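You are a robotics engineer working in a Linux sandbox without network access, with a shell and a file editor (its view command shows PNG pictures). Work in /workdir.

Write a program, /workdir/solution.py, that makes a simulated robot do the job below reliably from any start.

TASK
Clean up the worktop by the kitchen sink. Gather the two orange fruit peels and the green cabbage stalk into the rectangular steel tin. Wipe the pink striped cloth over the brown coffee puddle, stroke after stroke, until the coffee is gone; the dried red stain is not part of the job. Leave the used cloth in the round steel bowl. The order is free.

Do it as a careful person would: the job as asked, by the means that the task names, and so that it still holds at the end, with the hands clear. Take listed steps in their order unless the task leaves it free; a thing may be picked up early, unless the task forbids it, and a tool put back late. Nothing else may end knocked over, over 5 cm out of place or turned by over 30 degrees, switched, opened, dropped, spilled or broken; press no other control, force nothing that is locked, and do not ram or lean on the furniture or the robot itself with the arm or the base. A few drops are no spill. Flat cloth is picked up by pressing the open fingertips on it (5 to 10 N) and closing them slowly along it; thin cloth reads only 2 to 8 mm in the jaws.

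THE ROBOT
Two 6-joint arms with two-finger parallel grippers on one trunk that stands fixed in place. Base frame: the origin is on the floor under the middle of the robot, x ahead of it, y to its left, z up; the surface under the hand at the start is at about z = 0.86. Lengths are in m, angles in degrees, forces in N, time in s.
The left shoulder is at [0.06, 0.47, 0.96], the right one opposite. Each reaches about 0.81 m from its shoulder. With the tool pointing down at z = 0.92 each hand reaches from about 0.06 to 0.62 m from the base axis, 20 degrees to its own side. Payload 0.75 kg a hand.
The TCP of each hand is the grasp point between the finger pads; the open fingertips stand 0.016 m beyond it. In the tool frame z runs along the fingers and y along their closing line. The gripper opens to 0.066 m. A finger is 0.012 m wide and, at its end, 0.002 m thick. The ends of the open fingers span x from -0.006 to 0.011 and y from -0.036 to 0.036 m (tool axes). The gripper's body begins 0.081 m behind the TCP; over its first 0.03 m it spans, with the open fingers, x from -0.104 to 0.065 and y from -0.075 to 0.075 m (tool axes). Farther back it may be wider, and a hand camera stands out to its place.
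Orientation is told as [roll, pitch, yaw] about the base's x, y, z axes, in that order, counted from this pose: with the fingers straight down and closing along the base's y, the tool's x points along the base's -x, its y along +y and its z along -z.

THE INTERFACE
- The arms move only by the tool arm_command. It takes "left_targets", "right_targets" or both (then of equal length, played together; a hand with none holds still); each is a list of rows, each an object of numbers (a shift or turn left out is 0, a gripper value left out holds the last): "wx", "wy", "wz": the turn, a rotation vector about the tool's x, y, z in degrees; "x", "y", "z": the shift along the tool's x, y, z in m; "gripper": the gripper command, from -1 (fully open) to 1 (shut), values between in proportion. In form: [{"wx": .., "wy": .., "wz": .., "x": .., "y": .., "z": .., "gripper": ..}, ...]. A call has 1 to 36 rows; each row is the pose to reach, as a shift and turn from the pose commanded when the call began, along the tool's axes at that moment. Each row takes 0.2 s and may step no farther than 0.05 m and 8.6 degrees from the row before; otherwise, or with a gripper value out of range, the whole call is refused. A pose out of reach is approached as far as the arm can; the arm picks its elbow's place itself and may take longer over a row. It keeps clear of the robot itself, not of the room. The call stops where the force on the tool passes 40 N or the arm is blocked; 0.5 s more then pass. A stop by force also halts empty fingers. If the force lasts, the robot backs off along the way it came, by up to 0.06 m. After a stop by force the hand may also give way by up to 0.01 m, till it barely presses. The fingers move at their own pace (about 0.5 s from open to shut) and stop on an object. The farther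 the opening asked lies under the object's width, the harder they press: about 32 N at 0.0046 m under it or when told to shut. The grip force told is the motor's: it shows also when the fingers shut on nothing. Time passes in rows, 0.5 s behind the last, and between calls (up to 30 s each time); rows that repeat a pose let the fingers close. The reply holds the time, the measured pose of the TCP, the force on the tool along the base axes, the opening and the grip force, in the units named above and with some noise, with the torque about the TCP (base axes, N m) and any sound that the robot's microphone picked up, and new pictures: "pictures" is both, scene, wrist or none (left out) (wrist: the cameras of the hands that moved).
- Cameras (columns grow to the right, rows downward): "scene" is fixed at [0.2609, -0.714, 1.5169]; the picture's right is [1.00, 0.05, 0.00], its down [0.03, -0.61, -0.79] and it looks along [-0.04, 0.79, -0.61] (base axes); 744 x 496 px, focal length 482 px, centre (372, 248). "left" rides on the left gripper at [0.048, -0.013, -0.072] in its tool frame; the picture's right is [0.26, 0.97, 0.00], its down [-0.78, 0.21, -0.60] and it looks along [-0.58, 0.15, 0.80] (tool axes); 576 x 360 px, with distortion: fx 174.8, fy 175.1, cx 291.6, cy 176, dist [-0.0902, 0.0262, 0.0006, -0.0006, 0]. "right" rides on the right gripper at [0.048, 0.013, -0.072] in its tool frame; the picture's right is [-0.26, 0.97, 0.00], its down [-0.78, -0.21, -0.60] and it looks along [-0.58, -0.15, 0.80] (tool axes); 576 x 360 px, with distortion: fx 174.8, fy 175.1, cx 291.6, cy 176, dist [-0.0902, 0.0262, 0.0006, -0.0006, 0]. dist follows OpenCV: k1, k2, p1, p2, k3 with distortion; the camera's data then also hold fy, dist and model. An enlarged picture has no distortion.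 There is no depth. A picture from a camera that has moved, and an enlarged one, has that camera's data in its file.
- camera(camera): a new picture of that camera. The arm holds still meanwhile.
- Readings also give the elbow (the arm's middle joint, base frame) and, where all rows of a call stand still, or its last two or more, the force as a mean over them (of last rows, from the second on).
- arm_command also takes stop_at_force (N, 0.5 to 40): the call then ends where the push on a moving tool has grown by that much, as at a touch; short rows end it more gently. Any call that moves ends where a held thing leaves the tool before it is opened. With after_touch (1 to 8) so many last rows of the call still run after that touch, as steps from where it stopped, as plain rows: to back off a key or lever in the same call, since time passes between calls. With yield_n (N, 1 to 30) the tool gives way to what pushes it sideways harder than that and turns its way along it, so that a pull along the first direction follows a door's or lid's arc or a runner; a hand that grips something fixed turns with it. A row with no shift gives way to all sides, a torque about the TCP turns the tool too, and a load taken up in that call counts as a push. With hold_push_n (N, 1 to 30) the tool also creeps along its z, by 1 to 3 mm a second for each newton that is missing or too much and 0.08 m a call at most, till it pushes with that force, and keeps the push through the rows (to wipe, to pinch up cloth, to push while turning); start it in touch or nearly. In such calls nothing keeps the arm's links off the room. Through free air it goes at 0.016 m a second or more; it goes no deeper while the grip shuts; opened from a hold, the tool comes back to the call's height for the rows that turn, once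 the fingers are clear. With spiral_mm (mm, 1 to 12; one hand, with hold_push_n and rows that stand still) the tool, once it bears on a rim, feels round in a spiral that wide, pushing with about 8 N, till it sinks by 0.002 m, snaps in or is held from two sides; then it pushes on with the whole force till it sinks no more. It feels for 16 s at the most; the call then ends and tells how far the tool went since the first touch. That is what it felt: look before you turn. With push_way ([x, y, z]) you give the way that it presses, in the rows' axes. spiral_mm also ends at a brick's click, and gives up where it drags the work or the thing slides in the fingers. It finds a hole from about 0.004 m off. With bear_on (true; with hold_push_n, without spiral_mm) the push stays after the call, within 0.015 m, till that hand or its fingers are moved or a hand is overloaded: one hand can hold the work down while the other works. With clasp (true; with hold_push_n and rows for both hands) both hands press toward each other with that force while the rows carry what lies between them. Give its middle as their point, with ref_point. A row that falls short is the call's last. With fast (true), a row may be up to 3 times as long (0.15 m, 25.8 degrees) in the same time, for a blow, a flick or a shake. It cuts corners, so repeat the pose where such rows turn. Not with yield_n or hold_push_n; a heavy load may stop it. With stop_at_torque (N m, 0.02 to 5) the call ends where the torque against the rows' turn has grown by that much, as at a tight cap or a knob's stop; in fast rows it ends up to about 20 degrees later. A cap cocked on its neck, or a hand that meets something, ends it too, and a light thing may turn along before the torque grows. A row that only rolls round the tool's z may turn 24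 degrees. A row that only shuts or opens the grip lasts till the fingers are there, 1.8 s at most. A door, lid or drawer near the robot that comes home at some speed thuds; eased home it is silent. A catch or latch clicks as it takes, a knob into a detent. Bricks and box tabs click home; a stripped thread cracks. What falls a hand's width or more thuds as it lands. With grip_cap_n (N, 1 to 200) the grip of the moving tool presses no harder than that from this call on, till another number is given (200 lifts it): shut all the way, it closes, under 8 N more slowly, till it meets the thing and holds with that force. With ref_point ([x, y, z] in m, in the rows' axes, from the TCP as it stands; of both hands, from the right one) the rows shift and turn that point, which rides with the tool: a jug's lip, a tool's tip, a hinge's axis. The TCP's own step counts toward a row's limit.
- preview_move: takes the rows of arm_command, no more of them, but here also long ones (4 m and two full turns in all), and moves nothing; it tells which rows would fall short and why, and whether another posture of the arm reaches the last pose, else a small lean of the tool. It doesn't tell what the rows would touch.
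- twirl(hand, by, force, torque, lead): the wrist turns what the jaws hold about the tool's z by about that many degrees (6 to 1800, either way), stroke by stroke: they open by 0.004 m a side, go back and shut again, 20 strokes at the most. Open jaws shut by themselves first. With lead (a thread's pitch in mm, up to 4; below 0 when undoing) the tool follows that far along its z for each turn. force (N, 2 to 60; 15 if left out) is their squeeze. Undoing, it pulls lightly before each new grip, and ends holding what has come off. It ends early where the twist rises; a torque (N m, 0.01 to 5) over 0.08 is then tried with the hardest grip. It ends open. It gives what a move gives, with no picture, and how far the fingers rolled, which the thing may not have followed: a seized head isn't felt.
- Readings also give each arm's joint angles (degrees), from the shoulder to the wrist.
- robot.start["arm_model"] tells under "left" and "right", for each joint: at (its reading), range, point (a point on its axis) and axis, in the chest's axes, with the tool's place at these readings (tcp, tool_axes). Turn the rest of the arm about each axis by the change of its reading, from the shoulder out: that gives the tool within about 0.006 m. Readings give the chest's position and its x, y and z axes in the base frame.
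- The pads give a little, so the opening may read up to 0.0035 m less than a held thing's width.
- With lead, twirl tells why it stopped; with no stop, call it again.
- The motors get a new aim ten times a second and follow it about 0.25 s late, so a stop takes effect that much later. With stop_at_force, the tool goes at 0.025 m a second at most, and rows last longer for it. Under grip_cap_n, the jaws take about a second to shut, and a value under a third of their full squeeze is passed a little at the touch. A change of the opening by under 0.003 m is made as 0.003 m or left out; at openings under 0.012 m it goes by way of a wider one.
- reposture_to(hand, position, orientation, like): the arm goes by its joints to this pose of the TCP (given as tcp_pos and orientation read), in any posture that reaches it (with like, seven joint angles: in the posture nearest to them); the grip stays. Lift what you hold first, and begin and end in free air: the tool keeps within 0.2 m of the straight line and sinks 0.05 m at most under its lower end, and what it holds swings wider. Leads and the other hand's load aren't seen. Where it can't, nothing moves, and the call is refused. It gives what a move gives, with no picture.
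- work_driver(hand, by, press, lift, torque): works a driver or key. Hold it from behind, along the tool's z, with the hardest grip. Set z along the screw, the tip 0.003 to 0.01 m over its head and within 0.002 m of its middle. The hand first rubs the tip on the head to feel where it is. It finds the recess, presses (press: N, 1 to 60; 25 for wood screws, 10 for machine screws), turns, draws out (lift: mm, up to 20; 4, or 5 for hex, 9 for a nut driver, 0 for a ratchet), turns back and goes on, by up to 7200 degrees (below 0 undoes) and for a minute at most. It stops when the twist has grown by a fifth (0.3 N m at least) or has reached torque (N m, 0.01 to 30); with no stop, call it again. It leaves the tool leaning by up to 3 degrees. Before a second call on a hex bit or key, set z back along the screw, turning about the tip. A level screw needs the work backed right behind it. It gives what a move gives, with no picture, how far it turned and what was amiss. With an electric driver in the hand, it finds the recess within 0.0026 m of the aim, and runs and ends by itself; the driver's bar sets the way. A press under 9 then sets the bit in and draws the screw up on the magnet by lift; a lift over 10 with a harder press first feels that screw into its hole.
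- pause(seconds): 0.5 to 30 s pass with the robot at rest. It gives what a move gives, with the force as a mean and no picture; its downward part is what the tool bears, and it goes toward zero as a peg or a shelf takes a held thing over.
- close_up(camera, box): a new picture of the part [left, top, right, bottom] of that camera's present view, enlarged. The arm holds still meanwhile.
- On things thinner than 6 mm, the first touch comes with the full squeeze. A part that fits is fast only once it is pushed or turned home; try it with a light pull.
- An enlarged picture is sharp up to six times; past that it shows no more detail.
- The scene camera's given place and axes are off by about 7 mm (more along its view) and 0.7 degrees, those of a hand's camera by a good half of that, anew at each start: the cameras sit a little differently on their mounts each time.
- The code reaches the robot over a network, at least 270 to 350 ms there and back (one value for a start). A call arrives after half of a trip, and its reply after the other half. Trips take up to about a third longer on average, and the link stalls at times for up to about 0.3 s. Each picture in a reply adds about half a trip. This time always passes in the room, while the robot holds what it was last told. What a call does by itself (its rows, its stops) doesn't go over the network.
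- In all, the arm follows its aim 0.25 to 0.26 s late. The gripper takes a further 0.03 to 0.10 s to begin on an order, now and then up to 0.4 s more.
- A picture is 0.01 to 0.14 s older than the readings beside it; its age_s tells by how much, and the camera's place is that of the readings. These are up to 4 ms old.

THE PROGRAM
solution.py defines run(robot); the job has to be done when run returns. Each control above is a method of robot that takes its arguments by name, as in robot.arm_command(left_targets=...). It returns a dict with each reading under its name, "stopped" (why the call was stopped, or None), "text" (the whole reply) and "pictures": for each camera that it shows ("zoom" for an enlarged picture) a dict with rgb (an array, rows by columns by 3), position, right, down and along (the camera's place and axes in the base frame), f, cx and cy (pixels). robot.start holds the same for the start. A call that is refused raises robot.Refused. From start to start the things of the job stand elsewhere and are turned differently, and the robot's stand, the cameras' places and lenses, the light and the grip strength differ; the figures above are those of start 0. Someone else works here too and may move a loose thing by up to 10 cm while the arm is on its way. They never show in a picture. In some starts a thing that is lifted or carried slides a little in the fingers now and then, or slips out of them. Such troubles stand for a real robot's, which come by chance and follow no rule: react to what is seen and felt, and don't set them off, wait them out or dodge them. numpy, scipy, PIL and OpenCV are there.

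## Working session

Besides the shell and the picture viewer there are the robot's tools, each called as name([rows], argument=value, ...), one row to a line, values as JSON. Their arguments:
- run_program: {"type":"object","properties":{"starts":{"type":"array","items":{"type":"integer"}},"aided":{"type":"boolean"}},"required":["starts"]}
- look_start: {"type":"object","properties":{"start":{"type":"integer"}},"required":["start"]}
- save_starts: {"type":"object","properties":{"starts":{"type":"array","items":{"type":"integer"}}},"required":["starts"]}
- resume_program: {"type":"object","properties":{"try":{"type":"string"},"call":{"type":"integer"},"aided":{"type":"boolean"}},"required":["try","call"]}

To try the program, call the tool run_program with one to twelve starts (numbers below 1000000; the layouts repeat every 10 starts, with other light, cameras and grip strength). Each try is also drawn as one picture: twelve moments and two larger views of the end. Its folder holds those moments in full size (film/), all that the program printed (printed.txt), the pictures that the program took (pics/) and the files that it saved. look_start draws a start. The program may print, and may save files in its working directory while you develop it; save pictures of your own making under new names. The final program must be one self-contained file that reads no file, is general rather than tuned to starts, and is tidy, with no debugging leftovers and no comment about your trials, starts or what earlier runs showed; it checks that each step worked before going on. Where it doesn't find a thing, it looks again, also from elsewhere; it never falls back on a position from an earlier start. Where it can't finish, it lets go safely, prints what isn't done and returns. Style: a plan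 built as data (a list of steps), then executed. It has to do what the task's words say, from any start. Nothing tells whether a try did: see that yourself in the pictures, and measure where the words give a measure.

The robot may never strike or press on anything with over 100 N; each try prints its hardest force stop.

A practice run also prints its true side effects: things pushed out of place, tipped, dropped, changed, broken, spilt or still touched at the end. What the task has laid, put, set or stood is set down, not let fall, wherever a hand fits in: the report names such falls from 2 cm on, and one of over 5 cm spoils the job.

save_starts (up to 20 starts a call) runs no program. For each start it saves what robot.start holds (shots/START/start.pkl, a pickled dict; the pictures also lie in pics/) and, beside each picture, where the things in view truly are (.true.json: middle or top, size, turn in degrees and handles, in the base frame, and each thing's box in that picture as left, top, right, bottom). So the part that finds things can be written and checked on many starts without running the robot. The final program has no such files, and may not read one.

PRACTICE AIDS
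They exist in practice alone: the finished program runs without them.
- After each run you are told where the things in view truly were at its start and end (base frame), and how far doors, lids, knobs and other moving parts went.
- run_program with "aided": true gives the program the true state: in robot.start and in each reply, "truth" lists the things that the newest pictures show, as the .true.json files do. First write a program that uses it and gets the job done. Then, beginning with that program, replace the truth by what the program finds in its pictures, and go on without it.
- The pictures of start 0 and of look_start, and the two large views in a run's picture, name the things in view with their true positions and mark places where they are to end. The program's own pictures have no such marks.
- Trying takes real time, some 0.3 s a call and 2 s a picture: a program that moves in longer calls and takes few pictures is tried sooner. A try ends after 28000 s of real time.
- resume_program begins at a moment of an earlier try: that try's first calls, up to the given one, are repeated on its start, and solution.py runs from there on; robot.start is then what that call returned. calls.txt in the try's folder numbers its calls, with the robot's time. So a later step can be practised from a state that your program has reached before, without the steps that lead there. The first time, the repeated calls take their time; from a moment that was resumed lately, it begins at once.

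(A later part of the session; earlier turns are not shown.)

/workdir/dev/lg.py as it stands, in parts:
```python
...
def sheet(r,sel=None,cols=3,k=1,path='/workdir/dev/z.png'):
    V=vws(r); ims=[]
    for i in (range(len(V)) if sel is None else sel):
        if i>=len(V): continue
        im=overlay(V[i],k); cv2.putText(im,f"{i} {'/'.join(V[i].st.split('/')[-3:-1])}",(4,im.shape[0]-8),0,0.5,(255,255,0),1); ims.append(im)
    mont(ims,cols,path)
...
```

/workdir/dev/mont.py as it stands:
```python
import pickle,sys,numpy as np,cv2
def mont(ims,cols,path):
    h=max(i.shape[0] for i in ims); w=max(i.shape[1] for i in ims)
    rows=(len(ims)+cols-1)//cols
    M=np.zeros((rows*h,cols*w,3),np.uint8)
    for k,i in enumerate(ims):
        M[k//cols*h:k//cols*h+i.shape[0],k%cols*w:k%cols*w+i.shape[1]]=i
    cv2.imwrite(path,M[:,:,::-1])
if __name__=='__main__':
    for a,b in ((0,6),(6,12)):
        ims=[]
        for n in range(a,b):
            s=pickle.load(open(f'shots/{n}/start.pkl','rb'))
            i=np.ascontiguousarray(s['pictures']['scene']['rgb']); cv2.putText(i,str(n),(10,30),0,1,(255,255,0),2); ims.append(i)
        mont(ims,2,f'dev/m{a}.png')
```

```bash
cd /workdir && cat src/60_job.py src/90_run.py
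```

```text
# ---------------------------------------------------------------- the job

class Job:
    """What is known of the worktop, and the steps that work on it."""

    def __init__(self, robot):
        self.left, self.right = Arm(robot, 'left'), Arm(robot, 'right')
        self.corner = None          # of the steriliser's door
        self.tin = self.bowl = None
        self.scraps = []            # those last seen outside the tin
        self.filled = []            # the ends along the tin and the top of those in it
        self.taken = None           # the scrap in the left hand as it lay, and the hand's pose then
        self.puddle = None          # the bounds of the coffee

    # ---- getting about

    def rims(self):
        return [block(thing) for block, thing in ((tin_block, self.tin), (bowl_block, self.bowl)) if thing]

    def travel(self, arm, pose, gap=None):
        arm.travel(pose, appliances(self.corner) + self.rims(), self.corner[0] - 0.16, gap)

    def lookout(self, arm, y):
        """A pose high over the front of the worktop, from which the hand sees the whole strip."""
        return Pose(np.array([self.corner[0] - 0.19, y, TOP + 0.25]), -15.0 * arm.sign, -12.0)

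    def look_from(self, arm, offset):
        """A view from the lookout that lies so far left of the door's corner."""
        self.travel(arm, self.lookout(arm, self.corner[1] + offset), OPEN)
        return arm.look(square=True)

    def strip(self, y, reach, inset=0.0):
        """Bounds of the free strip of worktop around y."""
        return np.array([self.corner[0] - 0.22 + inset, y - reach]), np.array([self.corner[0] + 0.01 - inset, y + reach])

    def withdraw(self):
        """Lifts both hands out of what they were doing, the way they came."""
        for arm in (self.left, self.right):
            here = arm.pose
            if here.position[2] < CARRY - 0.02:
                in_tin = self.tin and np.all(np.abs(self.tin.local(here.position)) < TIN[:2] / 2)
                arm.glide(here.at_height(CARRY) if in_tin else here.raised_to(CARRY), 0.01)

    def find_appliances(self):
        self.right.move(Pose(np.array([0.24, -0.35, TOP + 0.26]), 15.0, -15.0))
        for y, lean in ((0.1, -15), (0.02, -15), (0.18, -15), (0.1, -28)):
            self.left.move(Pose(np.array([0.24, y, TOP + 0.26]), -15.0, lean))
            self.corner = find_door(self.left.look(square=True))
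            if self.corner is not None:
                return
        raise Setback('the appliances were not seen')

    # ---- the scraps

    def note_tin(self, tin):
        """Takes in a new sight of the tin, keeping to the end that was counted as its front."""
        known = self.tin or tin
        self.tin = replace(tin, yaw=known.yaw + wrap(tin.yaw - known.yaw, 180))

    def note_things(self, view):
        """Notes the door, the tin, the bowl and the scraps that a view from a lookout shows."""
        y, corner = view.eye[1], find_door(view)
        if corner is not None and norm(corner - self.corner) < 0.02:
            self.corner = corner
        tin = find_tin(view, *self.strip(y + 0.05, 0.22, 0.03))
        if tin.score > 0.33:
            self.note_tin(tin)
        bowl = find_bowl(view, *self.strip(y - 0.1, 0.2, 0.05))
        if bowl.score > 0.3:
            self.bowl = bowl
        mirrors = [(self.tin.place(tin_outline()[:, :2] * 1.08), TIN[2])] if self.tin else []
        mirrors += [(self.bowl.place(bowl_outline()[:, :2] * 1.04), BOWL_HEIGHT)] if self.bowl else []
        self.scraps = find_scraps(view, *self.strip(y, 0.25), mirrors)

    def find_vessels(self):
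        for offset in (-0.12, 0.1, 0.22, -0.2, 0.0):
            self.note_things(self.look_from(self.left, offset))
            if self.tin and self.bowl and offset > 0:
                return
        if not self.tin:
            raise Setback('the tin was not seen')

    def scraps_in_sight(self):
        """Looks along the strip until it sees scraps outside the tin."""
        for offset in (0.02, 0.15, -0.12, 0.28):
            self.note_things(self.look_from(self.left, offset))
            if self.scraps:
                break
        return self.scraps

    def loose_things(self, but):
        return self.rims() + [scrap_block(scrap) for scrap in self.scraps if scrap is not but]

    def choose_grasp(self):
        """A scrap that the hand has room for, and how to take it. Those in front go first, which makes room."""
        choices, fixed = [], appliances(self.corner)
        for scrap in sorted(self.scraps, key=lambda scrap: scrap.xy[0]):
            aim = best_aim(grasps(scrap, self.left.yaw_range), fixed + self.loose_things(scrap), self.left.reaches)
            if aim and np.all(crowding(aim.approach(), aim.gap, fixed) < (0.6, 0.6, 0.6, 1.0)):
                choices.append((scrap, aim))
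                if aim.cost + aim.tight < 0.2:
                    break
        if not choices:
            raise Setback('the hand has no room at any scrap')
        return min(choices, key=lambda choice: choice[1].cost + choice[1].tight)

    def come_down_on(self, scrap, aim):
        """Brings the fingers close above the aim, following the scrap by eye. Tells where the scrap lies."""
        arm = self.left

        def sight(known, slack):
            found = [s for s in find_scraps(arm.look(), known.xy - 0.05, known.xy + 0.05)
                     if s.kind == known.kind and norm(s.xy - known.xy) < slack and abs(wrap(s.yaw - known.yaw, 180)) < 25]
            if not found:
                raise Setback('the scrap is no longer where it was')
            seen = max(found, key=lambda s: s.score)
            aim.pose = aim.pose.moved(at(seen.xy - known.xy, 0))
            return seen

        self.travel(arm, aim.approach()[0], aim.gap)
        scrap = sight(scrap, 0.013 if aim.tight > 0.1 else 0.025)
        arm.follow(aim.approach()[1:3], 0.01)
        scrap = sight(scrap, 0.012)
        arm.settle(aim.approach()[2])
        return scrap

    def grip(self, scrap, aim):
        arm = self.left
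        scrap = self.come_down_on(scrap, aim)
        touched = arm.sink(aim.pose.backed(-0.02), 5.0)
        miss = arm.tcp[2] - aim.pose.position[2]
        if miss > (0.007 if arm.has_touched else 0.016):
            raise Setback('the fingers did not come down as far as they should')
        arm.set_gap(0.0, grip_cap_n=5.0)
        if not 0.015 < arm.gap < aim.gap - 0.002:
            arm.set_gap(aim.gap)
            raise Setback('the fingers did not close on the scrap')
        if touched:
            arm.note_touch(miss)
        self.taken = replace(scrap, yaw=arm.pose.yaw if arm.gap < SCRAP[1] + 0.004 else scrap.yaw), arm.pose

    def draw_out(self, scrap):
        """Draws the gripped scrap along the worktop into the open, and lets it go there."""
        arm, self.taken = self.left, None
        shift = open_spot(scrap, arm.pose, self.corner, self.loose_things(scrap))
        arm.glide(arm.pose.moved(shift + 0.008 * UP), 0.008)
        arm.set_gap(min(arm.gap + 0.02, OPEN) if arm.gap > 0.012 else OPEN)

    def pick(self):
        """Takes a scrap up; tells whether there was one. One that can only be had aslant is drawn out first."""
        arm = self.left
        for may_draw in (True, False):
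            if not self.scraps_in_sight():
                return False
            scrap, aim = self.choose_grasp()
            self.grip(scrap, aim)
            if not may_draw or (abs(aim.pose.lean) < 15 and arm.gap < SCRAP[1] + 0.005):
                break
            self.draw_out(scrap)
        arm.move(arm.pose.backed(0.025), 0.01)
        arm.move(arm.pose.raised_to(CARRY), 0.015)
        return True

    def holds_scrap(self):
        if self.left.gap < 0.012:
            self.taken = None
        return self.taken is not None

    def scrap_in_hand(self, view):
        """The middle of the held scrap in the tool frame."""
        scrap, pose = self.taken
        seen = fit_scrap(view.as_from(pose.position, pose.tool), scrap)
        if not self.holds_scrap():
            raise Setback('the scrap is no longer in the hand')
        return pose.tool.T @ (at((seen if seen.score > 0.3 else scrap).xy, TOP + SCRAP[2] / 2) - pose.position)

    def tin_again(self, view):
        """Finds the tin anew; tells how far it lies from where it was thought to be."""
        known = self.tin
        tin = find_tin(view, known.xy - 0.02, known.xy + 0.02, known.yaw + np.arange(-9, 10, 3), 0.004)
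        if tin.score < 0.3:
            tin = max(tin, find_tin(view, *self.strip(known.xy[1], 0.13, 0.03)), key=lambda tin: tin.score)
        if tin.score < 0.24:
            raise Setback('the tin was not seen')
        self.note_tin(tin)
        return norm(tin.xy - known.xy) + 0.001 * abs(self.tin.yaw - known.yaw)

    def deposit(self):
        arm = self.left
        width, held = arm.gap, self.scrap_in_hand(arm.look())
        gap = min(width + 0.009, OPEN)
        aim = best_aim(deposits(self.tin, self.filled, held, gap, arm.yaw_range),
                       appliances(self.corner) + tin_walls(self.tin), arm.reaches, plumb_line)
        if not aim or crowding(plumb_line(aim), gap, appliances(self.corner)).max() > 0.7:
            raise Setback('the hand has no room over the tin')
        low = max(TOP + TIN[2] + TIP + 0.024, aim.pose.position[2] + 0.02)
        self.travel(arm, aim.pose.at_height(TOP + 0.17))
        for slack in (0.02, 0.01):
            before = self.tin
            if self.tin_again(arm.look()) > slack:
                raise Setback('the tin is no longer where it was')
            aim.pose = replace(aim.pose, position=at(self.tin.place(before.local(aim.pose.position)), aim.pose.position[2]),
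                               yaw=aim.pose.yaw + self.tin.yaw - before.yaw)
            if slack > 0.015:
                arm.move(aim.pose.at_height(low), 0.012)
        arm.settle(aim.pose.at_height(low))
        arm.sink(aim.pose, 8.0)
        if arm.tcp[2] - aim.pose.position[2] > 0.016:
            raise Setback('the scrap did not go down into the tin')
        middle = arm.tcp + arm.pose.tool @ held
        arm.set_gap(gap)
        self.taken = None
        place = self.tin.local(middle)[0]
        self.filled.append((place - width / 2, place + width / 2, middle[2] + SCRAP[2] / 2 - 0.003))
        arm.move(arm.pose.at_height(CARRY + 0.01), 0.01)

    def gather_scrap(self):
        """Takes one scrap to the tin; tells whether there was one."""
        found = self.holds_scrap() or self.pick()
        if found:
            self.deposit()
        return found

    def gather_the_rest(self):
        """Makes sure that no scrap is left outside the tin."""
        for _ in range(3):
            if not self.gather_scrap():
                return
        raise Setback('there are still scraps outside the tin')

    def park_left(self):
        """Takes the hand out of the way. A scrap that it could not get rid of is set down where it lay."""
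        arm = self.left
        if self.holds_scrap():
            _, pose = self.taken
            self.travel(arm, pose.raised_to(TOP + 0.09))
            arm.sink(pose, 8.0)
            arm.set_gap(arm.gap + 0.01)
            self.taken = None
        self.travel(arm, self.lookout(arm, self.corner[1] + 0.28))

    # ---- the cloth

    def search(self, find, what, offsets):
        """The points of a patch on the worktop, from the first lookout that sees it whole, else from the best."""
        sights = []
        for offset in offsets:
            view = self.look_from(self.right, offset)
            sights.append(find(view, *self.strip(view.eye[1], 0.3)))
            if sights[-1][1] < 0.04:
                break
        points, _ = min(sights, key=lambda sight: sight[1])
        if points is None:
            raise Setback(f'{what} was not seen')
        return points

    def find_puddle(self):
        points = self.search(find_coffee, 'the coffee', (-0.47, -0.35, -0.58, -0.25))
        self.puddle = points.min(0), points.max(0)

    def holds_cloth(self):
        return 0.001 < self.right.gap < 0.02 and self.right.reading('grasp_force') > 2

    def cloth_pose(self, xy, gap=0.0, reach=0.04, rims=True):
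        """The right hand down on the worktop at a spot, or as near to it as there is room."""
        blocks = appliances(self.corner) + (self.rims() if rims else [])
        aim = best_aim(cloth_poses(xy, TOP + TIP + 0.002, gap, reach), blocks, self.right.reaches, plumb_line)
        if not aim or aim.tight > 0.8:
            raise Setback('the right hand has no room there')
        return aim.pose

    def pinch_cloth(self):
        """Pinches the cloth up by its middle, unless the hand has it already."""
        arm = self.right
        if self.holds_cloth():
            return
        cloth = self.search(find_cloth, 'the cloth', (-0.32, -0.42, -0.22, -0.55, -0.12))
        pose = self.cloth_pose(cloth.mean(0), OPEN, 0.06)
        self.travel(arm, pose.at_height(TOP + 0.15), OPEN)
        arm.move(pose.at_height(TOP + 0.055), 0.015)
        view = arm.look()
        seen, _ = find_cloth(view, cloth.min(0) - 0.05, cloth.max(0) + 0.05)
        expected = cloth[view.sample(np.c_[cloth, np.full(len(cloth), TOP)][None])[1][0]]
        if seen is None or norm(seen.mean(0) - expected.mean(0)) > 0.02:
            raise Setback('the cloth is no longer where it was')
        arm.sink(pose.moved(-0.02 * UP), 8.0)
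        closing = [-1.0] * 6 + list(np.linspace(-1, 1, 16)) + [1.0] * 3
        arm.play([{'gripper': float(value)} for value in closing], hold_push_n=7.0)
        if not self.holds_cloth():
            raise Setback('the fingers did not catch the cloth')

    def lower_cloth(self, pose):
        """Brings the held cloth down on the worktop, trailing it so that it spreads."""
        self.travel(self.right, pose.moved(np.array([0, 0.04, 0.13])))
        self.right.follow([pose.moved(np.array([0, 0.04, 0.08])), pose.moved(0.03 * UP)], 0.012)
        self.right.sink(pose.moved(-0.02 * UP), 8.0)

    def stroke(self, low, high, count):
        """Draws the cloth to and fro along the strip, in three lanes over these bounds."""
        arm = self.right
        middle, reach = (low + high) / 2, (high - low) / 2
        lanes = [[self.cloth_pose(middle + (lane * max(reach[0] - 0.012, 0.008), end * (reach[1] + 0.065)))
                  for end in (1, -1, 1)] for lane in (0, -1, 1)]
        if arm.tcp[2] > TOP + 0.04 or crowding(arm.pose.way_to(lanes[0][0], 0.02, 6.0), OPEN, self.rims()).max() > 0:
            self.lower_cloth(lanes[0][0])
        for pair in range(count // 2):
            here = arm.pose
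            arm.follow([replace(here, position=at(end.position, here.position[2])) for end in lanes[pair % 3]],
                       0.018, hold_push_n=5.0)
            if not self.holds_cloth():
                raise Setback('the cloth slipped out of the fingers')

    def look_aside(self, y):
        """A view for things that lie left or right of y: the hanging cloth hides what is straight ahead."""
        self.travel(self.right, Pose(np.array([self.corner[0] - 0.135, y, TOP + 0.2]), 0.0, -5.0))
        return self.right.look()

    def coffee_left(self):
        """The points of the puddle that still show a film of coffee."""
        low, high = self.puddle
        for aside in (0.17, 0.22, -0.15, 0.12):
            film = coffee_film(self.look_aside((low[1] + high[1]) / 2 + aside), low - 0.015, high + 0.015)
            if film is not None:
                return film
        raise Setback('the wiped spot could not be seen')

    def wipe(self):
        """Wipes, looks at the spot, and goes on wiping while any coffee shows."""
        (low, high), count = self.puddle, 12
        for _ in range(3):
            self.pinch_cloth()
            self.stroke(low, high, count)
            film = self.coffee_left()
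            if not len(film):
                return
            low, high, count = film.min(0), film.max(0), 6
        raise Setback('some coffee is still there')

    def bowl_again(self, view):
        """Finds the bowl anew; tells how far it lies from where it was thought to be."""
        known = self.bowl.xy if self.bowl else self.corner - (0.11, 0.15)
        bowl = find_bowl(view, *self.strip(known[1], 0.13, 0.05))
        if bowl.score > 0.3:
            self.bowl = bowl
        return norm(bowl.xy - known) if self.bowl and bowl.score > 0.15 else np.inf

    def lower_into_bowl(self):
        arm = self.right
        for aside in (-0.16, -0.24, -0.1, 0.14):
            if self.bowl_again(self.look_aside((self.bowl.xy[1] if self.bowl else self.corner[1] - 0.15) + aside)) < 0.02:
                break
        if not self.bowl:
            raise Setback('the bowl was not seen')
        self.travel(arm, self.cloth_pose(self.bowl.xy, 0.04, 0.03, rims=False).at_height(TOP + 0.17))
        if self.bowl_again(arm.look()) > 0.025:
            raise Setback('the bowl is no longer where it was')
        pose = self.cloth_pose(self.bowl.xy, 0.04, 0.03, rims=False)
        arm.move(pose.at_height(TOP + 0.13), 0.01)
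        if self.bowl_again(arm.look()) > 0.025:
            raise Setback('the bowl is no longer where it was')
        arm.sink(pose.moved(0.012 * UP), 10.0)
        if arm.tcp[2] > pose.position[2] + 0.04:
            raise Setback('the cloth did not go down into the bowl')
        arm.set_gap(0.04)
        arm.move(arm.pose.at_height(TOP + 0.15), 0.01)

    def cloth_is_in_bowl(self):
        view = self.look_from(self.right, self.bowl.xy[1] - self.corner[1] if self.bowl else -0.15)
        self.bowl_again(view)
        return self.bowl is not None and lies_in_bowl(view, self.bowl)

    def lay_cloth(self):
        if self.holds_cloth() or not self.cloth_is_in_bowl():
            self.pinch_cloth()
            self.lower_into_bowl()
            if not self.cloth_is_in_bowl():
                raise Setback('the cloth does not lie in the bowl')

    def park_right(self):
        """Takes the hand out of the way. If it still has the cloth, that is laid on the worktop."""
        if self.holds_cloth():
            self.lower_cloth(self.cloth_pose(self.corner - (0.11, 0.4)))
            self.right.set_gap(0.04)
        self.travel(self.right, self.lookout(self.right, self.corner[1] - 0.4))


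# ---------------------------------------------------------------- the plan

@dataclass
class Step:
    name: str
    action: Callable
    tries: int = 3
    needs: str = 'find the appliances'      # the earlier step without which it can't be done


PLAN = [
    Step('find the appliances', Job.find_appliances, tries=2),
    Step('find the tin', Job.find_vessels, tries=2),
    Step('gather the first scrap', Job.gather_scrap, tries=5, needs='find the tin'),
    Step('gather the second scrap', Job.gather_scrap, tries=5, needs='gather the first scrap'),
    Step('gather the third scrap', Job.gather_scrap, tries=5, needs='gather the second scrap'),
    Step('make sure that no scrap is left', Job.gather_the_rest, needs='gather the third scrap'),
    Step('take the left hand away', Job.park_left),
    Step('find the coffee', Job.find_puddle, tries=2),
    Step('wipe the coffee up', Job.wipe, tries=4, needs='find the coffee'),
    Step('leave the cloth in the bowl', Job.lay_cloth, tries=5, needs='find the coffee'),
    Step('take the right hand away', Job.park_right),
]


def attempt(robot, job, step):
    """Tries a step until it has worked or its tries are used up; tells whether it has worked."""
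    for _ in range(step.tries):
        try:
            step.action(job)
            return True
        except (Setback, robot.Refused) as setback:
            print(f'{step.name}: {setback}')
            job.withdraw()
    return False


def run(robot):
    job, undone = Job(robot), []
    for step in PLAN:
        if step.needs in undone or not attempt(robot, job, step):
            undone.append(step.name)
    print('Not done: ' + '; '.join(undone) if undone else 'All done.')
```

```bash
cd /workdir && cat dev/lg.py dev/debug.py dev/build.sh; ls runs; ls runs/012_start32 | head; nproc
```

```text
import sys,glob,os; sys.path.insert(0,'/workdir/dev')
from load import *
def rundir(r):
    r=str(r)
    if os.path.isdir(f'/workdir/runs/{r}'): return f'/workdir/runs/{r}'
    return sorted(glob.glob(f'/workdir/runs/*_start{r}'))[-1]
def load(r): return pickle.load(open(rundir(r)+'/log.pkl','rb'))
def f3(v,k=1000): return '('+','.join('%d'%round(x*k) for x in v)+')'
def th(d): return 'None' if d is None else f"{d['kind'][:1]}{f3(d['xy'])}{d['yaw']:.0f}° s{d['score']:.2f}"
def fmt(n,r):
    if n in('find_tin','find_bowl'): return th(r)
    if n=='find_scraps': return ' '.join(th(x) for x in r)
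    if n=='best_aim': return 'None' if r is None else f"{f3(r['pose']['position'])} {r['pose']['yaw']:.0f},{r['pose']['lean']:.0f},{r['pose']['roll']:.0f} c{r['cost']*1000:.1f} t{r['tight']*1000:.1f}"
    if n=='view': return f"tilt {None if r['tilt'] is None else np.degrees(r['tilt']).round(1)} h {r['h']*1000:.1f}"
    return str(r)[:150]
SH={'fruit peel':'p','cabbage stalk':'s','steel loaf tin':'T','scrap bowl':'B','dish cloth':'C'}
def truth(o): return ' '.join(f"{SH[t['name']]}{f3(t['centre'])}{t.get('yaw','')}"+(f"^{t['tilt']}" if t.get('tilt') else '') for t in o.get('truth',[]) if t['name'] in SH)
def dump(r,a=0,b=10**6,skip=('travel','settle')):
    L=load(r); k=0; pic=-1; last=''
    for e in L:
        if e[0]=='note':
            if a<=k<=b and e[1][0]!='view': print('      ',e[1][0],fmt(*e[1]))
            continue
        n,st,kw,o=e
        if n=='start': continue
        k+=1
        if n=='camera': pic+=1
        if not a<=k<=b: continue
        s=[x for x in st.split('/') if x not in('play','glide','move','run','<lambda>','<genexpr>','<listcomp>')]
        if n=='camera':
            t=truth(o); print(k,f'PIC{pic}','/'.join(s[-3:-1]),'TRUE '+t if t!=last else ''); last=t; continue
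        if s and s[-1] in skip and not o['stopped']: continue
        h='left' if 'left_targets' in kw else 'right'
        print(k,h[0],'/'.join(s[-2:]),f3(o[h+'_tcp_pos']),f3(o[h+'_orientation'],1),'F',f3(o[h+'_contact_force'],1),'g%.1f/%.0f'%(o[h+'_finger_gap']*1000,o[h+'_grasp_force']),(o['stopped'] or '').split(';')[0].replace('the force on the tool changed by as much as was asked','force').replace('stopped in ',''))
def vws(r):
    L=load(r); out=[]; o=None
    for e in L:
        if e[0] in('camera',): o=e[3]; st=e[1]; pend=True
        elif e[0]=='note' and e[1][0]=='view' and o is not None and pend:
            d=e[1][1]; p=o['pictures'][d['side']]
            v=View(p,d['tcp'],d['tool'],d['gap']).as_from(*d['true']); v.eye=v.eye+v.tool@d.get('mount',np.zeros(3)); v.white=d['white']; v.st=st; v.d=d; v.o=o; v.notes=[]; out.append(v); pend=False
        elif e[0]=='note' and out: out[-1].notes.append(e[1])
    return out
def overlay(v,k=1):
    im=cv2.resize(v.rgb,None,fx=k,fy=k,interpolation=cv2.INTER_CUBIC)
    def dr(xy,z,c): cv2.polylines(im,[((v.project(np.c_[xy,np.full(len(xy),z)]).clip(-2000,2000)+.5)*k*8-4).astype(np.int32)],True,c,1,cv2.LINE_AA,3)
    def dense(P): return np.vstack([np.linspace(a,b,8) for a,b in zip(P,np.roll(P,-1,0))])
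    for n,r in v.notes:
        if n=='find_tin': dr(dense(rect(r['xy'],r['yaw'],0.157,0.072)),TOP+TIN[2],(255,255,0) if r['score']>0.3 else (255,0,0))
        if n=='find_bowl': dr(r['xy']+bowl_outline()[:,:2],TOP+BOWL_HEIGHT,(0,255,255) if r['score']>0.27 else (255,0,0))
        if n=='find_scraps':
            for s in r: dr(Thing(s['xy'],s['yaw']).place(SCRAP_OUTLINE),TOP+0.014,(0,0,255))
    return im
def sheet(r,sel=None,cols=3,k=1,path='/workdir/dev/z.png'):
    V=vws(r); ims=[]
    for i in (range(len(V)) if sel is None else sel):
        if i>=len(V): continue
        im=overlay(V[i],k); cv2.putText(im,f"{i} {'/'.join(V[i].st.split('/')[-3:-1])}",(4,im.shape[0]-8),0,0.5,(255,255,0),1); ims.append(im)
    mont(ims,cols,path)
if __name__=='__main__':
    dump(sys.argv[1],*map(int,sys.argv[2:4]),skip=() if len(sys.argv)>4 else ('travel','settle'))


# ======== development wrapper (not part of the final program) ========
import pickle as _pk, traceback as _tb, sys as _sys, time as _time
_LOG = []
_run = run
def note(*a, **k):
    _LOG.append(('note', a, k))
class _Proxy:
    def __init__(s, r):
        s._r = r; s.start = r.start; s.Refused = r.Refused; _LOG.append(('start', '', {}, r.start))
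    def __getattr__(s, name):
        f = getattr(s._r, name)
        def call(**kw):
            fr = _sys._getframe(1); st = []
            while fr is not None and fr.f_code.co_name != 'run':
                st.append(fr.f_code.co_name); fr = fr.f_back
            out = f(**kw)
            _LOG.append((name, '/'.join(st[::-1]), kw, out))
            return out
        return call
def _plain(o):
    if hasattr(o, '__dataclass_fields__'): return {k: _plain(getattr(o, k)) for k in o.__dataclass_fields__}
    if isinstance(o, (list, tuple)): return [_plain(x) for x in o[:12]]
    if isinstance(o, np.ndarray) and o.size > 40: return ('array', o.shape, o.mean(0) if o.ndim == 2 else None)
    return o
def _spy(name):
    f = globals()[name]
    def g(*a, **k):
        r = f(*a, **k); note(name, _plain(r)); return r
    globals()[name] = g
for _n in ('find_tin', 'find_bowl', 'find_scraps', 'find_door', 'best_aim', 'find_patch', 'coffee_film', 'lies_in_bowl'):
    if _n in globals(): _spy(_n)
_take = Arm._take_in
def _take_in(self, picture, square):
    v = _take(self, picture, square)
    note('view', dict(side=self.side, off=self.offsets, true=(v.tcp, v.tool), white=v.white, tcp=np.array(self.reading('tcp_pos')), tool=self.read_tool, gap=self.gap, angles=self.pose.angles, mount=np.median(self.shifts,0) if self.shifts else np.zeros(3)))
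    return v
Arm._take_in = _take_in
_touch = Arm.note_touch
def _note_touch(self, miss):
    _touch(self, miss); note('touch', f'miss {miss*1000:.1f} offsets {np.degrees(self.offsets[:6]).round(1)} {self.offsets[6]*1000:.1f}')
Arm.note_touch = _note_touch
def run(robot):
    t0 = _time.process_time()
    try:
        _run(_Proxy(robot))
    except Exception:
        print(_tb.format_exc()[-900:])
    finally:
        _pk.dump(_LOG, open('log.pkl', 'wb'))
        print('cpu %.0f s' % (_time.process_time() - t0))
#!/bin/sh
cd /workdir
if [ "$1" = final ]; then cat src/*.py > solution.py; else cat src/*.py $@ dev/debug.py > solution.py; fi
python -m pyflakes solution.py 2>/dev/null; python -c "import ast;ast.parse(open('solution.py').read())"
002_start9
003_start9
004_start9
005_start9
006_start20
006_start21
006_start22
006_start23
006_start24
006_start25
006_start26
006_start27
006_start28
006_start29
007_start4
008_start4
009_start4
010_start4
011_start3
011_start4
012_start32
012_start33
012_start38
calls.txt
film
film.png
log.pkl
pics
printed.txt
solution.py
2
```

```bash
cd /workdir && python dev/lg.py 012_start32 0 130 | cut -c1-220 | head -150
```

```text
1 r attempt/find_appliances (241,-348,1120) (0,-14,19) F (6,6,9) g66.1/0 
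2 l attempt/find_appliances (243,96,1115) (1,-18,-16) F (7,-19,10) g66.1/0 
3 PIC0 attempt/find_appliances TRUE p(279,99,867)-90.0 T(341,222,890)-86.0 s(334,104,867)-90.0 p(402,91,867)30.0 C(353,-203,861) B(340,-30,880)-90.0
       find_door [0.458 0.108]
5 PIC1 find_vessels/look_from 
       find_door None
       find_tin (330,212)5° s0.57
       find_bowl (333,-35)-2° s0.49
       find_scraps p(391,82)32° s0.79 p(274,93)-87° s0.77 s(327,98)-89° s0.67
7 PIC2 find_vessels/look_from 
       find_door [0.452 0.112]
       find_tin (336,215)4° s0.70
       find_bowl (313,-14)7° s0.26
       find_scraps p(395,83)34° s0.73 p(275,95)87° s0.77 s(329,100)90° s0.69
9 PIC3 scraps_in_sight/look_from 
       find_door [0.452 0.11 ]
       find_tin (330,213)5° s0.51
       find_bowl (334,-35)4° s0.33
       find_scraps p(394,84)35° s0.76 p(275,95)89° s0.77 s(328,100)-90° s0.66
       best_aim (275,97,876) 89,0,0 c6.1 t0.3
12 PIC4 come_down_on/sight 
       find_scraps p(277,94)88° s0.73
13 l come_down_on/follow (278,92,906) (-4,1,87) F (1,-3,6) g50.0/0 
14 PIC5 come_down_on/sight 
       find_scraps p(278,92)90° s0.65
15 l settle/follow (280,91,904) (-4,1,86) F (2,-2,7) g50.0/0 
16 l grip/sink (279,90,876) (-4,1,86) F (-3,6,-2) g50.0/0 row 10 (left hand): force
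17 l grip/sink (278,90,876) (-4,1,86) F (-5,9,-2) g50.0/0 row 3 (left hand): force
18 l grip/set_gap (280,89,876) (-4,1,86) F (0,-1,1) g30.4/4 
       touch miss -4.6 offsets [-1.5  1.1 -1.3  3.3  3.  -0.2] 2.1
19 l gather_scrap/pick (277,94,888) (-3,-1,86) F (-1,0,-10) g30.2/4 
20 l gather_scrap/pick (279,91,984) (-3,-1,86) F (0,0,-9) g30.2/4 
21 PIC6 gather_scrap/deposit TRUE p(281,100,976)-90.0^2 T(341,222,890)-86.0 s(334,104,867)-90.0 p(402,91,867)30.0 C(353,-203,861) B(340,-30,880)-90.0
       best_aim (359,216,884) -85,0,5 c117.6 t0.0
26 PIC7 gather_scrap/deposit TRUE p(364,219,1019)97.0^6 T(341,222,890)-86.0 s(334,104,867)-90.0 p(402,91,867)30.0 C(353,-203,861) B(340,-30,880)-90.0
       find_tin (335,221)6° s0.43
27 l gather_scrap/deposit (371,219,967) (10,0,-86) F (1,-3,6) g30.2/3 
28 PIC8 gather_scrap/deposit TRUE p(373,225,956)97.0^7 T(341,222,890)-86.0 s(334,104,867)-90.0 p(402,91,867)30.0 C(353,-203,861) B(340,-30,880)-90.0
       find_tin (324,222)5° s0.33
29 PIC9 gather_scrap/deposit TRUE p(373,225,955)97.0^7 T(341,222,890)-86.0 s(334,104,867)-90.0 p(402,91,867)30.0 C(353,-203,861) B(340,-30,880)-90.0
       best_aim (352,227,884) -85,0,5 c117.6 t0.0
31 PIC10 gather_scrap/deposit TRUE p(358,233,1002)96.0^5 T(341,222,890)-86.0 s(334,104,867)-90.0 p(402,91,867)30.0 C(353,-203,861) B(340,-30,880)-90.0
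       find_tin (336,223)6° s0.31
32 l gather_scrap/deposit (369,221,980) (11,-2,-87) F (2,-1,7) g30.2/3 
33 PIC11 gather_scrap/deposit TRUE p(371,226,968)97.0^8 T(341,222,890)-86.0 s(334,104,867)-90.0 p(402,91,867)30.0 C(353,-203,861) B(340,-30,880)-90.0
       find_tin (336,220)4° s0.36
34 l settle/follow (368,221,960) (9,0,-88) F (2,-2,7) g30.2/4 
35 l deposit/sink (368,220,883) (9,0,-89) F (3,-2,7) g30.2/3 
36 l deposit/set_gap (368,220,883) (9,0,-89) F (4,-4,10) g39.2/0 
37 l gather_scrap/deposit (366,222,975) (7,2,-89) F (-1,0,-10) g39.2/0 
39 PIC12 scraps_in_sight/look_from TRUE p(369,227,871)97.0 T(341,222,890)-86.0 s(334,104,867)-90.0 p(402,91,867)30.0 C(353,-203,861) B(340,-30,880)-90.0
       find_door [0.454 0.112]
       find_tin (336,217)5° s0.50
       find_bowl (334,-38)-1° s0.34
       find_scraps p(396,84)36° s0.80 s(330,101)89° s0.72
       best_aim (330,101,877) 89,-10,0 c9.8 t0.0
42 PIC13 come_down_on/sight 
       find_scraps s(332,102)88° s0.72
43 l come_down_on/follow (335,92,902) (-4,-10,88) F (1,-4,6) g50.9/0 
44 PIC14 come_down_on/sight 
       find_scraps s(332,100)-89° s0.65
45 l grip/sink (333,98,877) (-4,-10,88) F (-9,15,-3) g50.9/0 row 9 (left hand): force
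46 l grip/sink (334,97,877) (-4,-10,87) F (-6,8,-2) g50.9/0 row 4 (left hand): force
47 l grip/set_gap (334,98,878) (-4,-10,87) F (-6,8,0) g29.5/5 
       touch miss -0.9 offsets [-1.5  0.9 -1.2  3.2  3.  -0.2] 2.0
48 l gather_scrap/pick (336,94,895) (-3,-11,88) F (-5,10,-7) g29.5/5 
49 l gather_scrap/pick (336,77,984) (-3,-11,88) F (-6,10,-8) g29.5/4 
50 PIC15 gather_scrap/deposit TRUE p(369,227,871)97.0 T(341,222,890)-86.0 s(338,83,973)-91.0^1 p(402,91,867)30.0 C(353,-203,861) B(340,-30,880)-90.0
       best_aim (311,213,882) -85,0,0 c127.6 t15.8
54 PIC16 gather_scrap/deposit TRUE p(369,227,871)97.0 T(341,222,890)-86.0 s(315,220,1018)96.0^9 p(402,91,867)30.0 C(353,-203,861) B(340,-30,880)-90.0
       find_tin (334,218)3° s0.48
55 l gather_scrap/deposit (314,214,972) (5,-1,-89) F (0,-2,6) g29.5/5 
56 PIC17 gather_scrap/deposit TRUE p(369,227,871)97.0 T(341,222,890)-86.0 s(315,225,960)95.0^9 p(402,91,867)30.0 C(353,-203,861) B(340,-30,880)-90.0
       find_tin (337,219)3° s0.35
57 l settle/follow (316,213,959) (4,0,-90) F (2,-1,7) g29.5/5 
58 l deposit/sink (315,212,882) (4,0,-90) F (2,-3,11) g29.3/4 
59 l deposit/set_gap (315,213,880) (4,0,-89) F (4,-4,12) g38.2/0 
60 l gather_scrap/deposit (314,214,975) (3,2,-90) F (1,0,-10) g38.3/0 
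62 PIC18 scraps_in_sight/look_from TRUE p(369,227,871)97.0 T(341,222,890)-86.0 s(314,224,871)93.0 p(402,91,867)30.0 C(353,-203,861) B(340,-30,880)-90.0
       find_door [0.456 0.112]
       find_tin (331,218)4° s0.46
       find_bowl (334,-37)5° s0.32
       find_scraps p(395,85)36° s0.81
       best_aim (390,85,883) 81,-10,-10 c545.7 t221.0
65 PIC19 come_down_on/sight 
       find_scraps p(397,88)28° s0.72
66 l come_down_on/follow (387,77,909) (-14,-10,80) F (2,-4,7) g66.1/0 
67 PIC20 come_down_on/sight 
       find_scraps p(397,86)28° s0.68
68 l settle/follow (388,74,911) (-14,-10,79) F (1,-5,7) g66.1/0 
69 l grip/sink (393,79,885) (-13,-10,79) F (-5,7,-3) g66.1/0 row 9 (left hand): force
70 l grip/sink (394,79,885) (-14,-11,79) F (-1,2,0) g66.1/0 row 4 (left hand): force
71 l grip/set_gap (393,80,884) (-13,-11,79) F (7,-8,2) g33.8/4 
       touch miss -1.1 offsets [-1.5  0.8 -1.1  3.2  3.  -0.2] 1.8
72 l gather_scrap/pick (386,79,893) (-12,-12,79) F (-1,3,-9) g33.8/4 
73 l gather_scrap/pick (370,61,989) (-12,-12,79) F (-1,4,-9) g33.8/4 
74 PIC21 gather_scrap/deposit TRUE p(369,227,871)97.0 T(341,222,890)-86.0 s(314,224,871)93.0 p(380,80,972)50.0^2 C(353,-203,861) B(340,-30,880)-90.0
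       best_aim (297,222,895) -86,0,-5 c191.0 t2.5
78 PIC22 gather_scrap/deposit TRUE p(369,227,871)97.0 T(341,222,890)-86.0 s(314,224,871)93.0 p(296,215,1009)-116.0^12 C(353,-203,861) B(340,-30,880)-90.0
       find_tin (334,228)-6° s0.30
79 PIC23 gather_scrap/deposit TRUE p(369,227,871)97.0 T(341,222,890)-86.0 s(314,224,871)93.0 p(296,215,1010)-116.0^12 C(353,-203,861) B(340,-30,880)-90.0
       best_aim (300,230,895) 84,0,5 c193.0 t2.5
82 PIC24 gather_scrap/deposit TRUE p(369,227,871)97.0 T(341,222,890)-86.0 s(314,224,871)93.0 p(306,239,1010)56.0^18 C(353,-203,861) B(340,-30,880)-90.0
       find_tin (312,219)3° s0.48
83 PIC25 gather_scrap/deposit 
       best_aim (278,220,895) -87,0,-5 c191.0 t2.5
86 PIC26 gather_scrap/deposit TRUE p(369,227,871)97.0 T(341,222,890)-86.0 s(314,224,871)93.0 p(280,217,1007)-116.0^12 C(353,-203,861) B(340,-30,880)-90.0
       find_tin (337,218)4° s0.42
87 PIC27 gather_scrap/deposit TRUE p(369,227,871)97.0 T(341,222,890)-86.0 s(314,224,871)93.0 p(280,217,1008)-116.0^12 C(353,-203,861) B(340,-30,880)-90.0
       best_aim (303,218,895) -86,0,-5 c191.0 t2.5
89 PIC28 gather_scrap/deposit TRUE p(369,227,871)97.0 T(341,222,890)-86.0 s(314,224,871)93.0 p(302,214,1018)-116.0^11 C(353,-203,861) B(340,-30,880)-90.0
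       find_tin (334,218)4° s0.41
90 l gather_scrap/deposit (309,214,964) (-1,0,-88) F (2,-3,8) g33.8/4 
91 PIC29 gather_scrap/deposit TRUE p(369,227,871)97.0 T(341,222,890)-86.0 s(314,224,871)93.0 p(305,212,947)-115.0^12 C(353,-203,861) B(340,-30,880)-90.0
       find_tin (336,222)4° s0.30
       find_tin (299,227)180° s0.31
92 PIC30 gather_scrap/deposit TRUE p(369,227,871)97.0 T(341,222,890)-86.0 s(314,224,871)93.0 p(305,212,946)-115.0^12 C(353,-203,861) B(340,-30,880)-90.0
       best_aim (265,227,895) 90,0,5 c193.4 t2.5
95 PIC31 gather_scrap/deposit TRUE p(369,227,871)97.0 T(341,222,890)-86.0 s(314,224,871)93.0 p(271,237,1009)62.0^18 C(353,-203,861) B(340,-30,880)-90.0
       find_tin (302,217)3° s0.40
96 l gather_scrap/deposit (275,211,974) (0,2,92) F (2,-1,8) g33.8/4 
97 PIC32 gather_scrap/deposit TRUE p(369,227,871)97.0 T(341,222,890)-86.0 s(314,224,871)93.0 p(277,224,955)66.0^18 C(353,-203,861) B(340,-30,880)-90.0
       find_tin (297,215)7° s0.34
102 l park_left/sink (394,80,884) (-14,-10,80) F (2,-4,9) g33.8/4 
103 l park_left/set_gap (395,80,883) (-14,-11,80) F (4,-8,10) g43.7/0 
108 PIC33 search/look_from TRUE p(369,227,871)97.0 T(341,222,890)-86.0 s(314,224,871)93.0 p(405,99,867)52.0 C(353,-203,861) B(340,-30,880)-90.0
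       find_patch [('array', (861, 2), array([ 0.34809292, -0.37309069])), np.float64(0.0)]
110 PIC34 search/look_from 
       find_patch [('array', (5766, 2), array([ 0.35611204, -0.20707515])), np.float64(0.0)]
       best_aim (356,-207,878) -90,0,0 c0.0 t15.0
112 r wipe/pinch_cloth (357,-206,915) (0,0,-87) F (1,2,7) g66.1/0 
113 PIC35 wipe/pinch_cloth 
       find_patch [('array', (4983, 2), array([ 0.35232109, -0.20456322])), np.float64(0.3575197889182058)]
114 r pinch_cloth/sink (355,-208,878) (-1,0,-86) F (-6,-4,-1) g66.1/0 row 12 (right hand): force
115 r pinch_cloth/sink (355,-208,877) (-1,0,-86) F (-4,-2,-2) g66.1/0 row 4 (right hand): force
116 r wipe/pinch_cloth (358,-206,877) (0,0,-86) F (-5,-1,11) g2.5/29 
       best_aim (347,-276,878) -90,0,0 c0.0 t0.0
       best_aim (347,-474,878) -90,0,0 c0.0 t0.0
       best_aim (347,-276,878) -90,0,0 c0.0 t0.0
       best_aim (324,-276,878) -90,0,0 c0.0 t0.0
       best_aim (324,-474,878) -90,0,0 c0.0 t0.0
       best_aim (324,-276,878) -90,0,0 c0.0 t0.0
       best_aim (350,-276,878) -90,0,0 c160.0 t0.0
       best_aim (370,-474,878) -90,0,0 c0.0 t0.0
       best_aim (350,-276,878) -90,0,0 c160.0 t0.0
117 r stroke/follow (347,-282,877) (0,0,-86) F (-9,-10,11) g2.5/29 
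118 r stroke/follow (322,-275,877) (0,0,-86) F (-8,-11,11) g2.5/28 
119 r stroke/follow (348,-276,877) (0,0,-86) F (-8,-10,10) g2.5/28 
120 r stroke/follow (345,-276,877) (0,0,-86) F (-9,-10,11) g2.5/29 
121 r stroke/follow (322,-275,877) (0,0,-86) F (-8,-10,11) g2.5/29 
```

```bash
cd /workdir && python -c "
import sys; sys.path.insert(0,'dev')
import lg
lg.sheet('012_start32',[2,7,8,16,18,22,24,29,32],3,1)
"; cat dev/load.py
```

```text
import sys,glob,pickle,time; sys.path.insert(0,'/workdir/dev')
from mont import mont
exec(''.join(open(f).read() for f in sorted(glob.glob('/workdir/src/*.py'))))
def pics(run):
    L=pickle.load(open(f'/workdir/runs/{run}/log.pkl','rb'));last={}
    hand=None
    for t,o in L:
        last={**last,**o}
        for c,p in o['pictures'].items():
            if c=='scene': continue
            if c!='zoom': hand=c
            yield t,c,hand,p,last
def raw(p,o,h,D=np.eye(3)):
    v=View(p,np.array(o[h+'_tcp_pos']),turn('xyz',o[h+'_orientation'])@FINGERS_DOWN,o[h+'_finger_gap']); return v.as_from(v.tcp,D@v.tool)
def views(n):
    """corrected views of the survey set"""
    import os
    f=f'/workdir/dev/cache{n}.pkl'
    P=list(pics(f'006_start{n}'))
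    if not os.path.exists(f):
        W={'left':[],'right':[]}
        for t,c,h,p,o in P:
            if c=='zoom': continue
            v=raw(p,o,h); v.balance(TOP,(0.25,-0.4),(0.42,0.4))
            q=o[h+'_joint angles'][0]*(1 if h=='left' else -1)
            W[h].append(turn('z',q)@squaring_turn(v,np.radians(2.5)))
        print(n,*[np.degrees(w).round(1) for w in W['left']])
        pickle.dump(W,open(f,'wb'))
    W=pickle.load(open(f,'rb'));V=[]
    for t,c,h,p,o in P:
        q=o[h+'_joint angles'][0]*(1 if h=='left' else -1)
        v=raw(p,o,h,Rotation.from_rotvec(turn('z',-q)@np.median(W[h],0)).as_matrix()); v.balance(TOP,(0.25,-0.4),(0.42,0.4)); v.hand=h; v.kind=c
        V.append(v)
    T={}
    for t in P[0][4]['truth']: T.setdefault(t['name'],[]).append(t)
    return V,T
def u8(m,k=170): return np.ascontiguousarray((m.rgb*k*np.where(m.seen,1,0.5)[...,None]+np.where(m.seen,0,1)[...,None]*[0,0,60]).clip(0,255).astype(np.uint8))
def poly(im,m,pts,col=(255,0,0)): cv2.polylines(im,[(m.to_cells(pts)[:,::-1]*8).round().astype(np.int32)],True,col,1,cv2.LINE_AA,3)
def rect(c,a,l,w):
    u=heading(a);v=heading(a+90); return np.array([c[:2]+u*l/2*s+v*w/2*t for s,t in((1,1),(1,-1),(-1,-1),(-1,1))])
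np.set_printoptions(suppress=True,linewidth=200)
```

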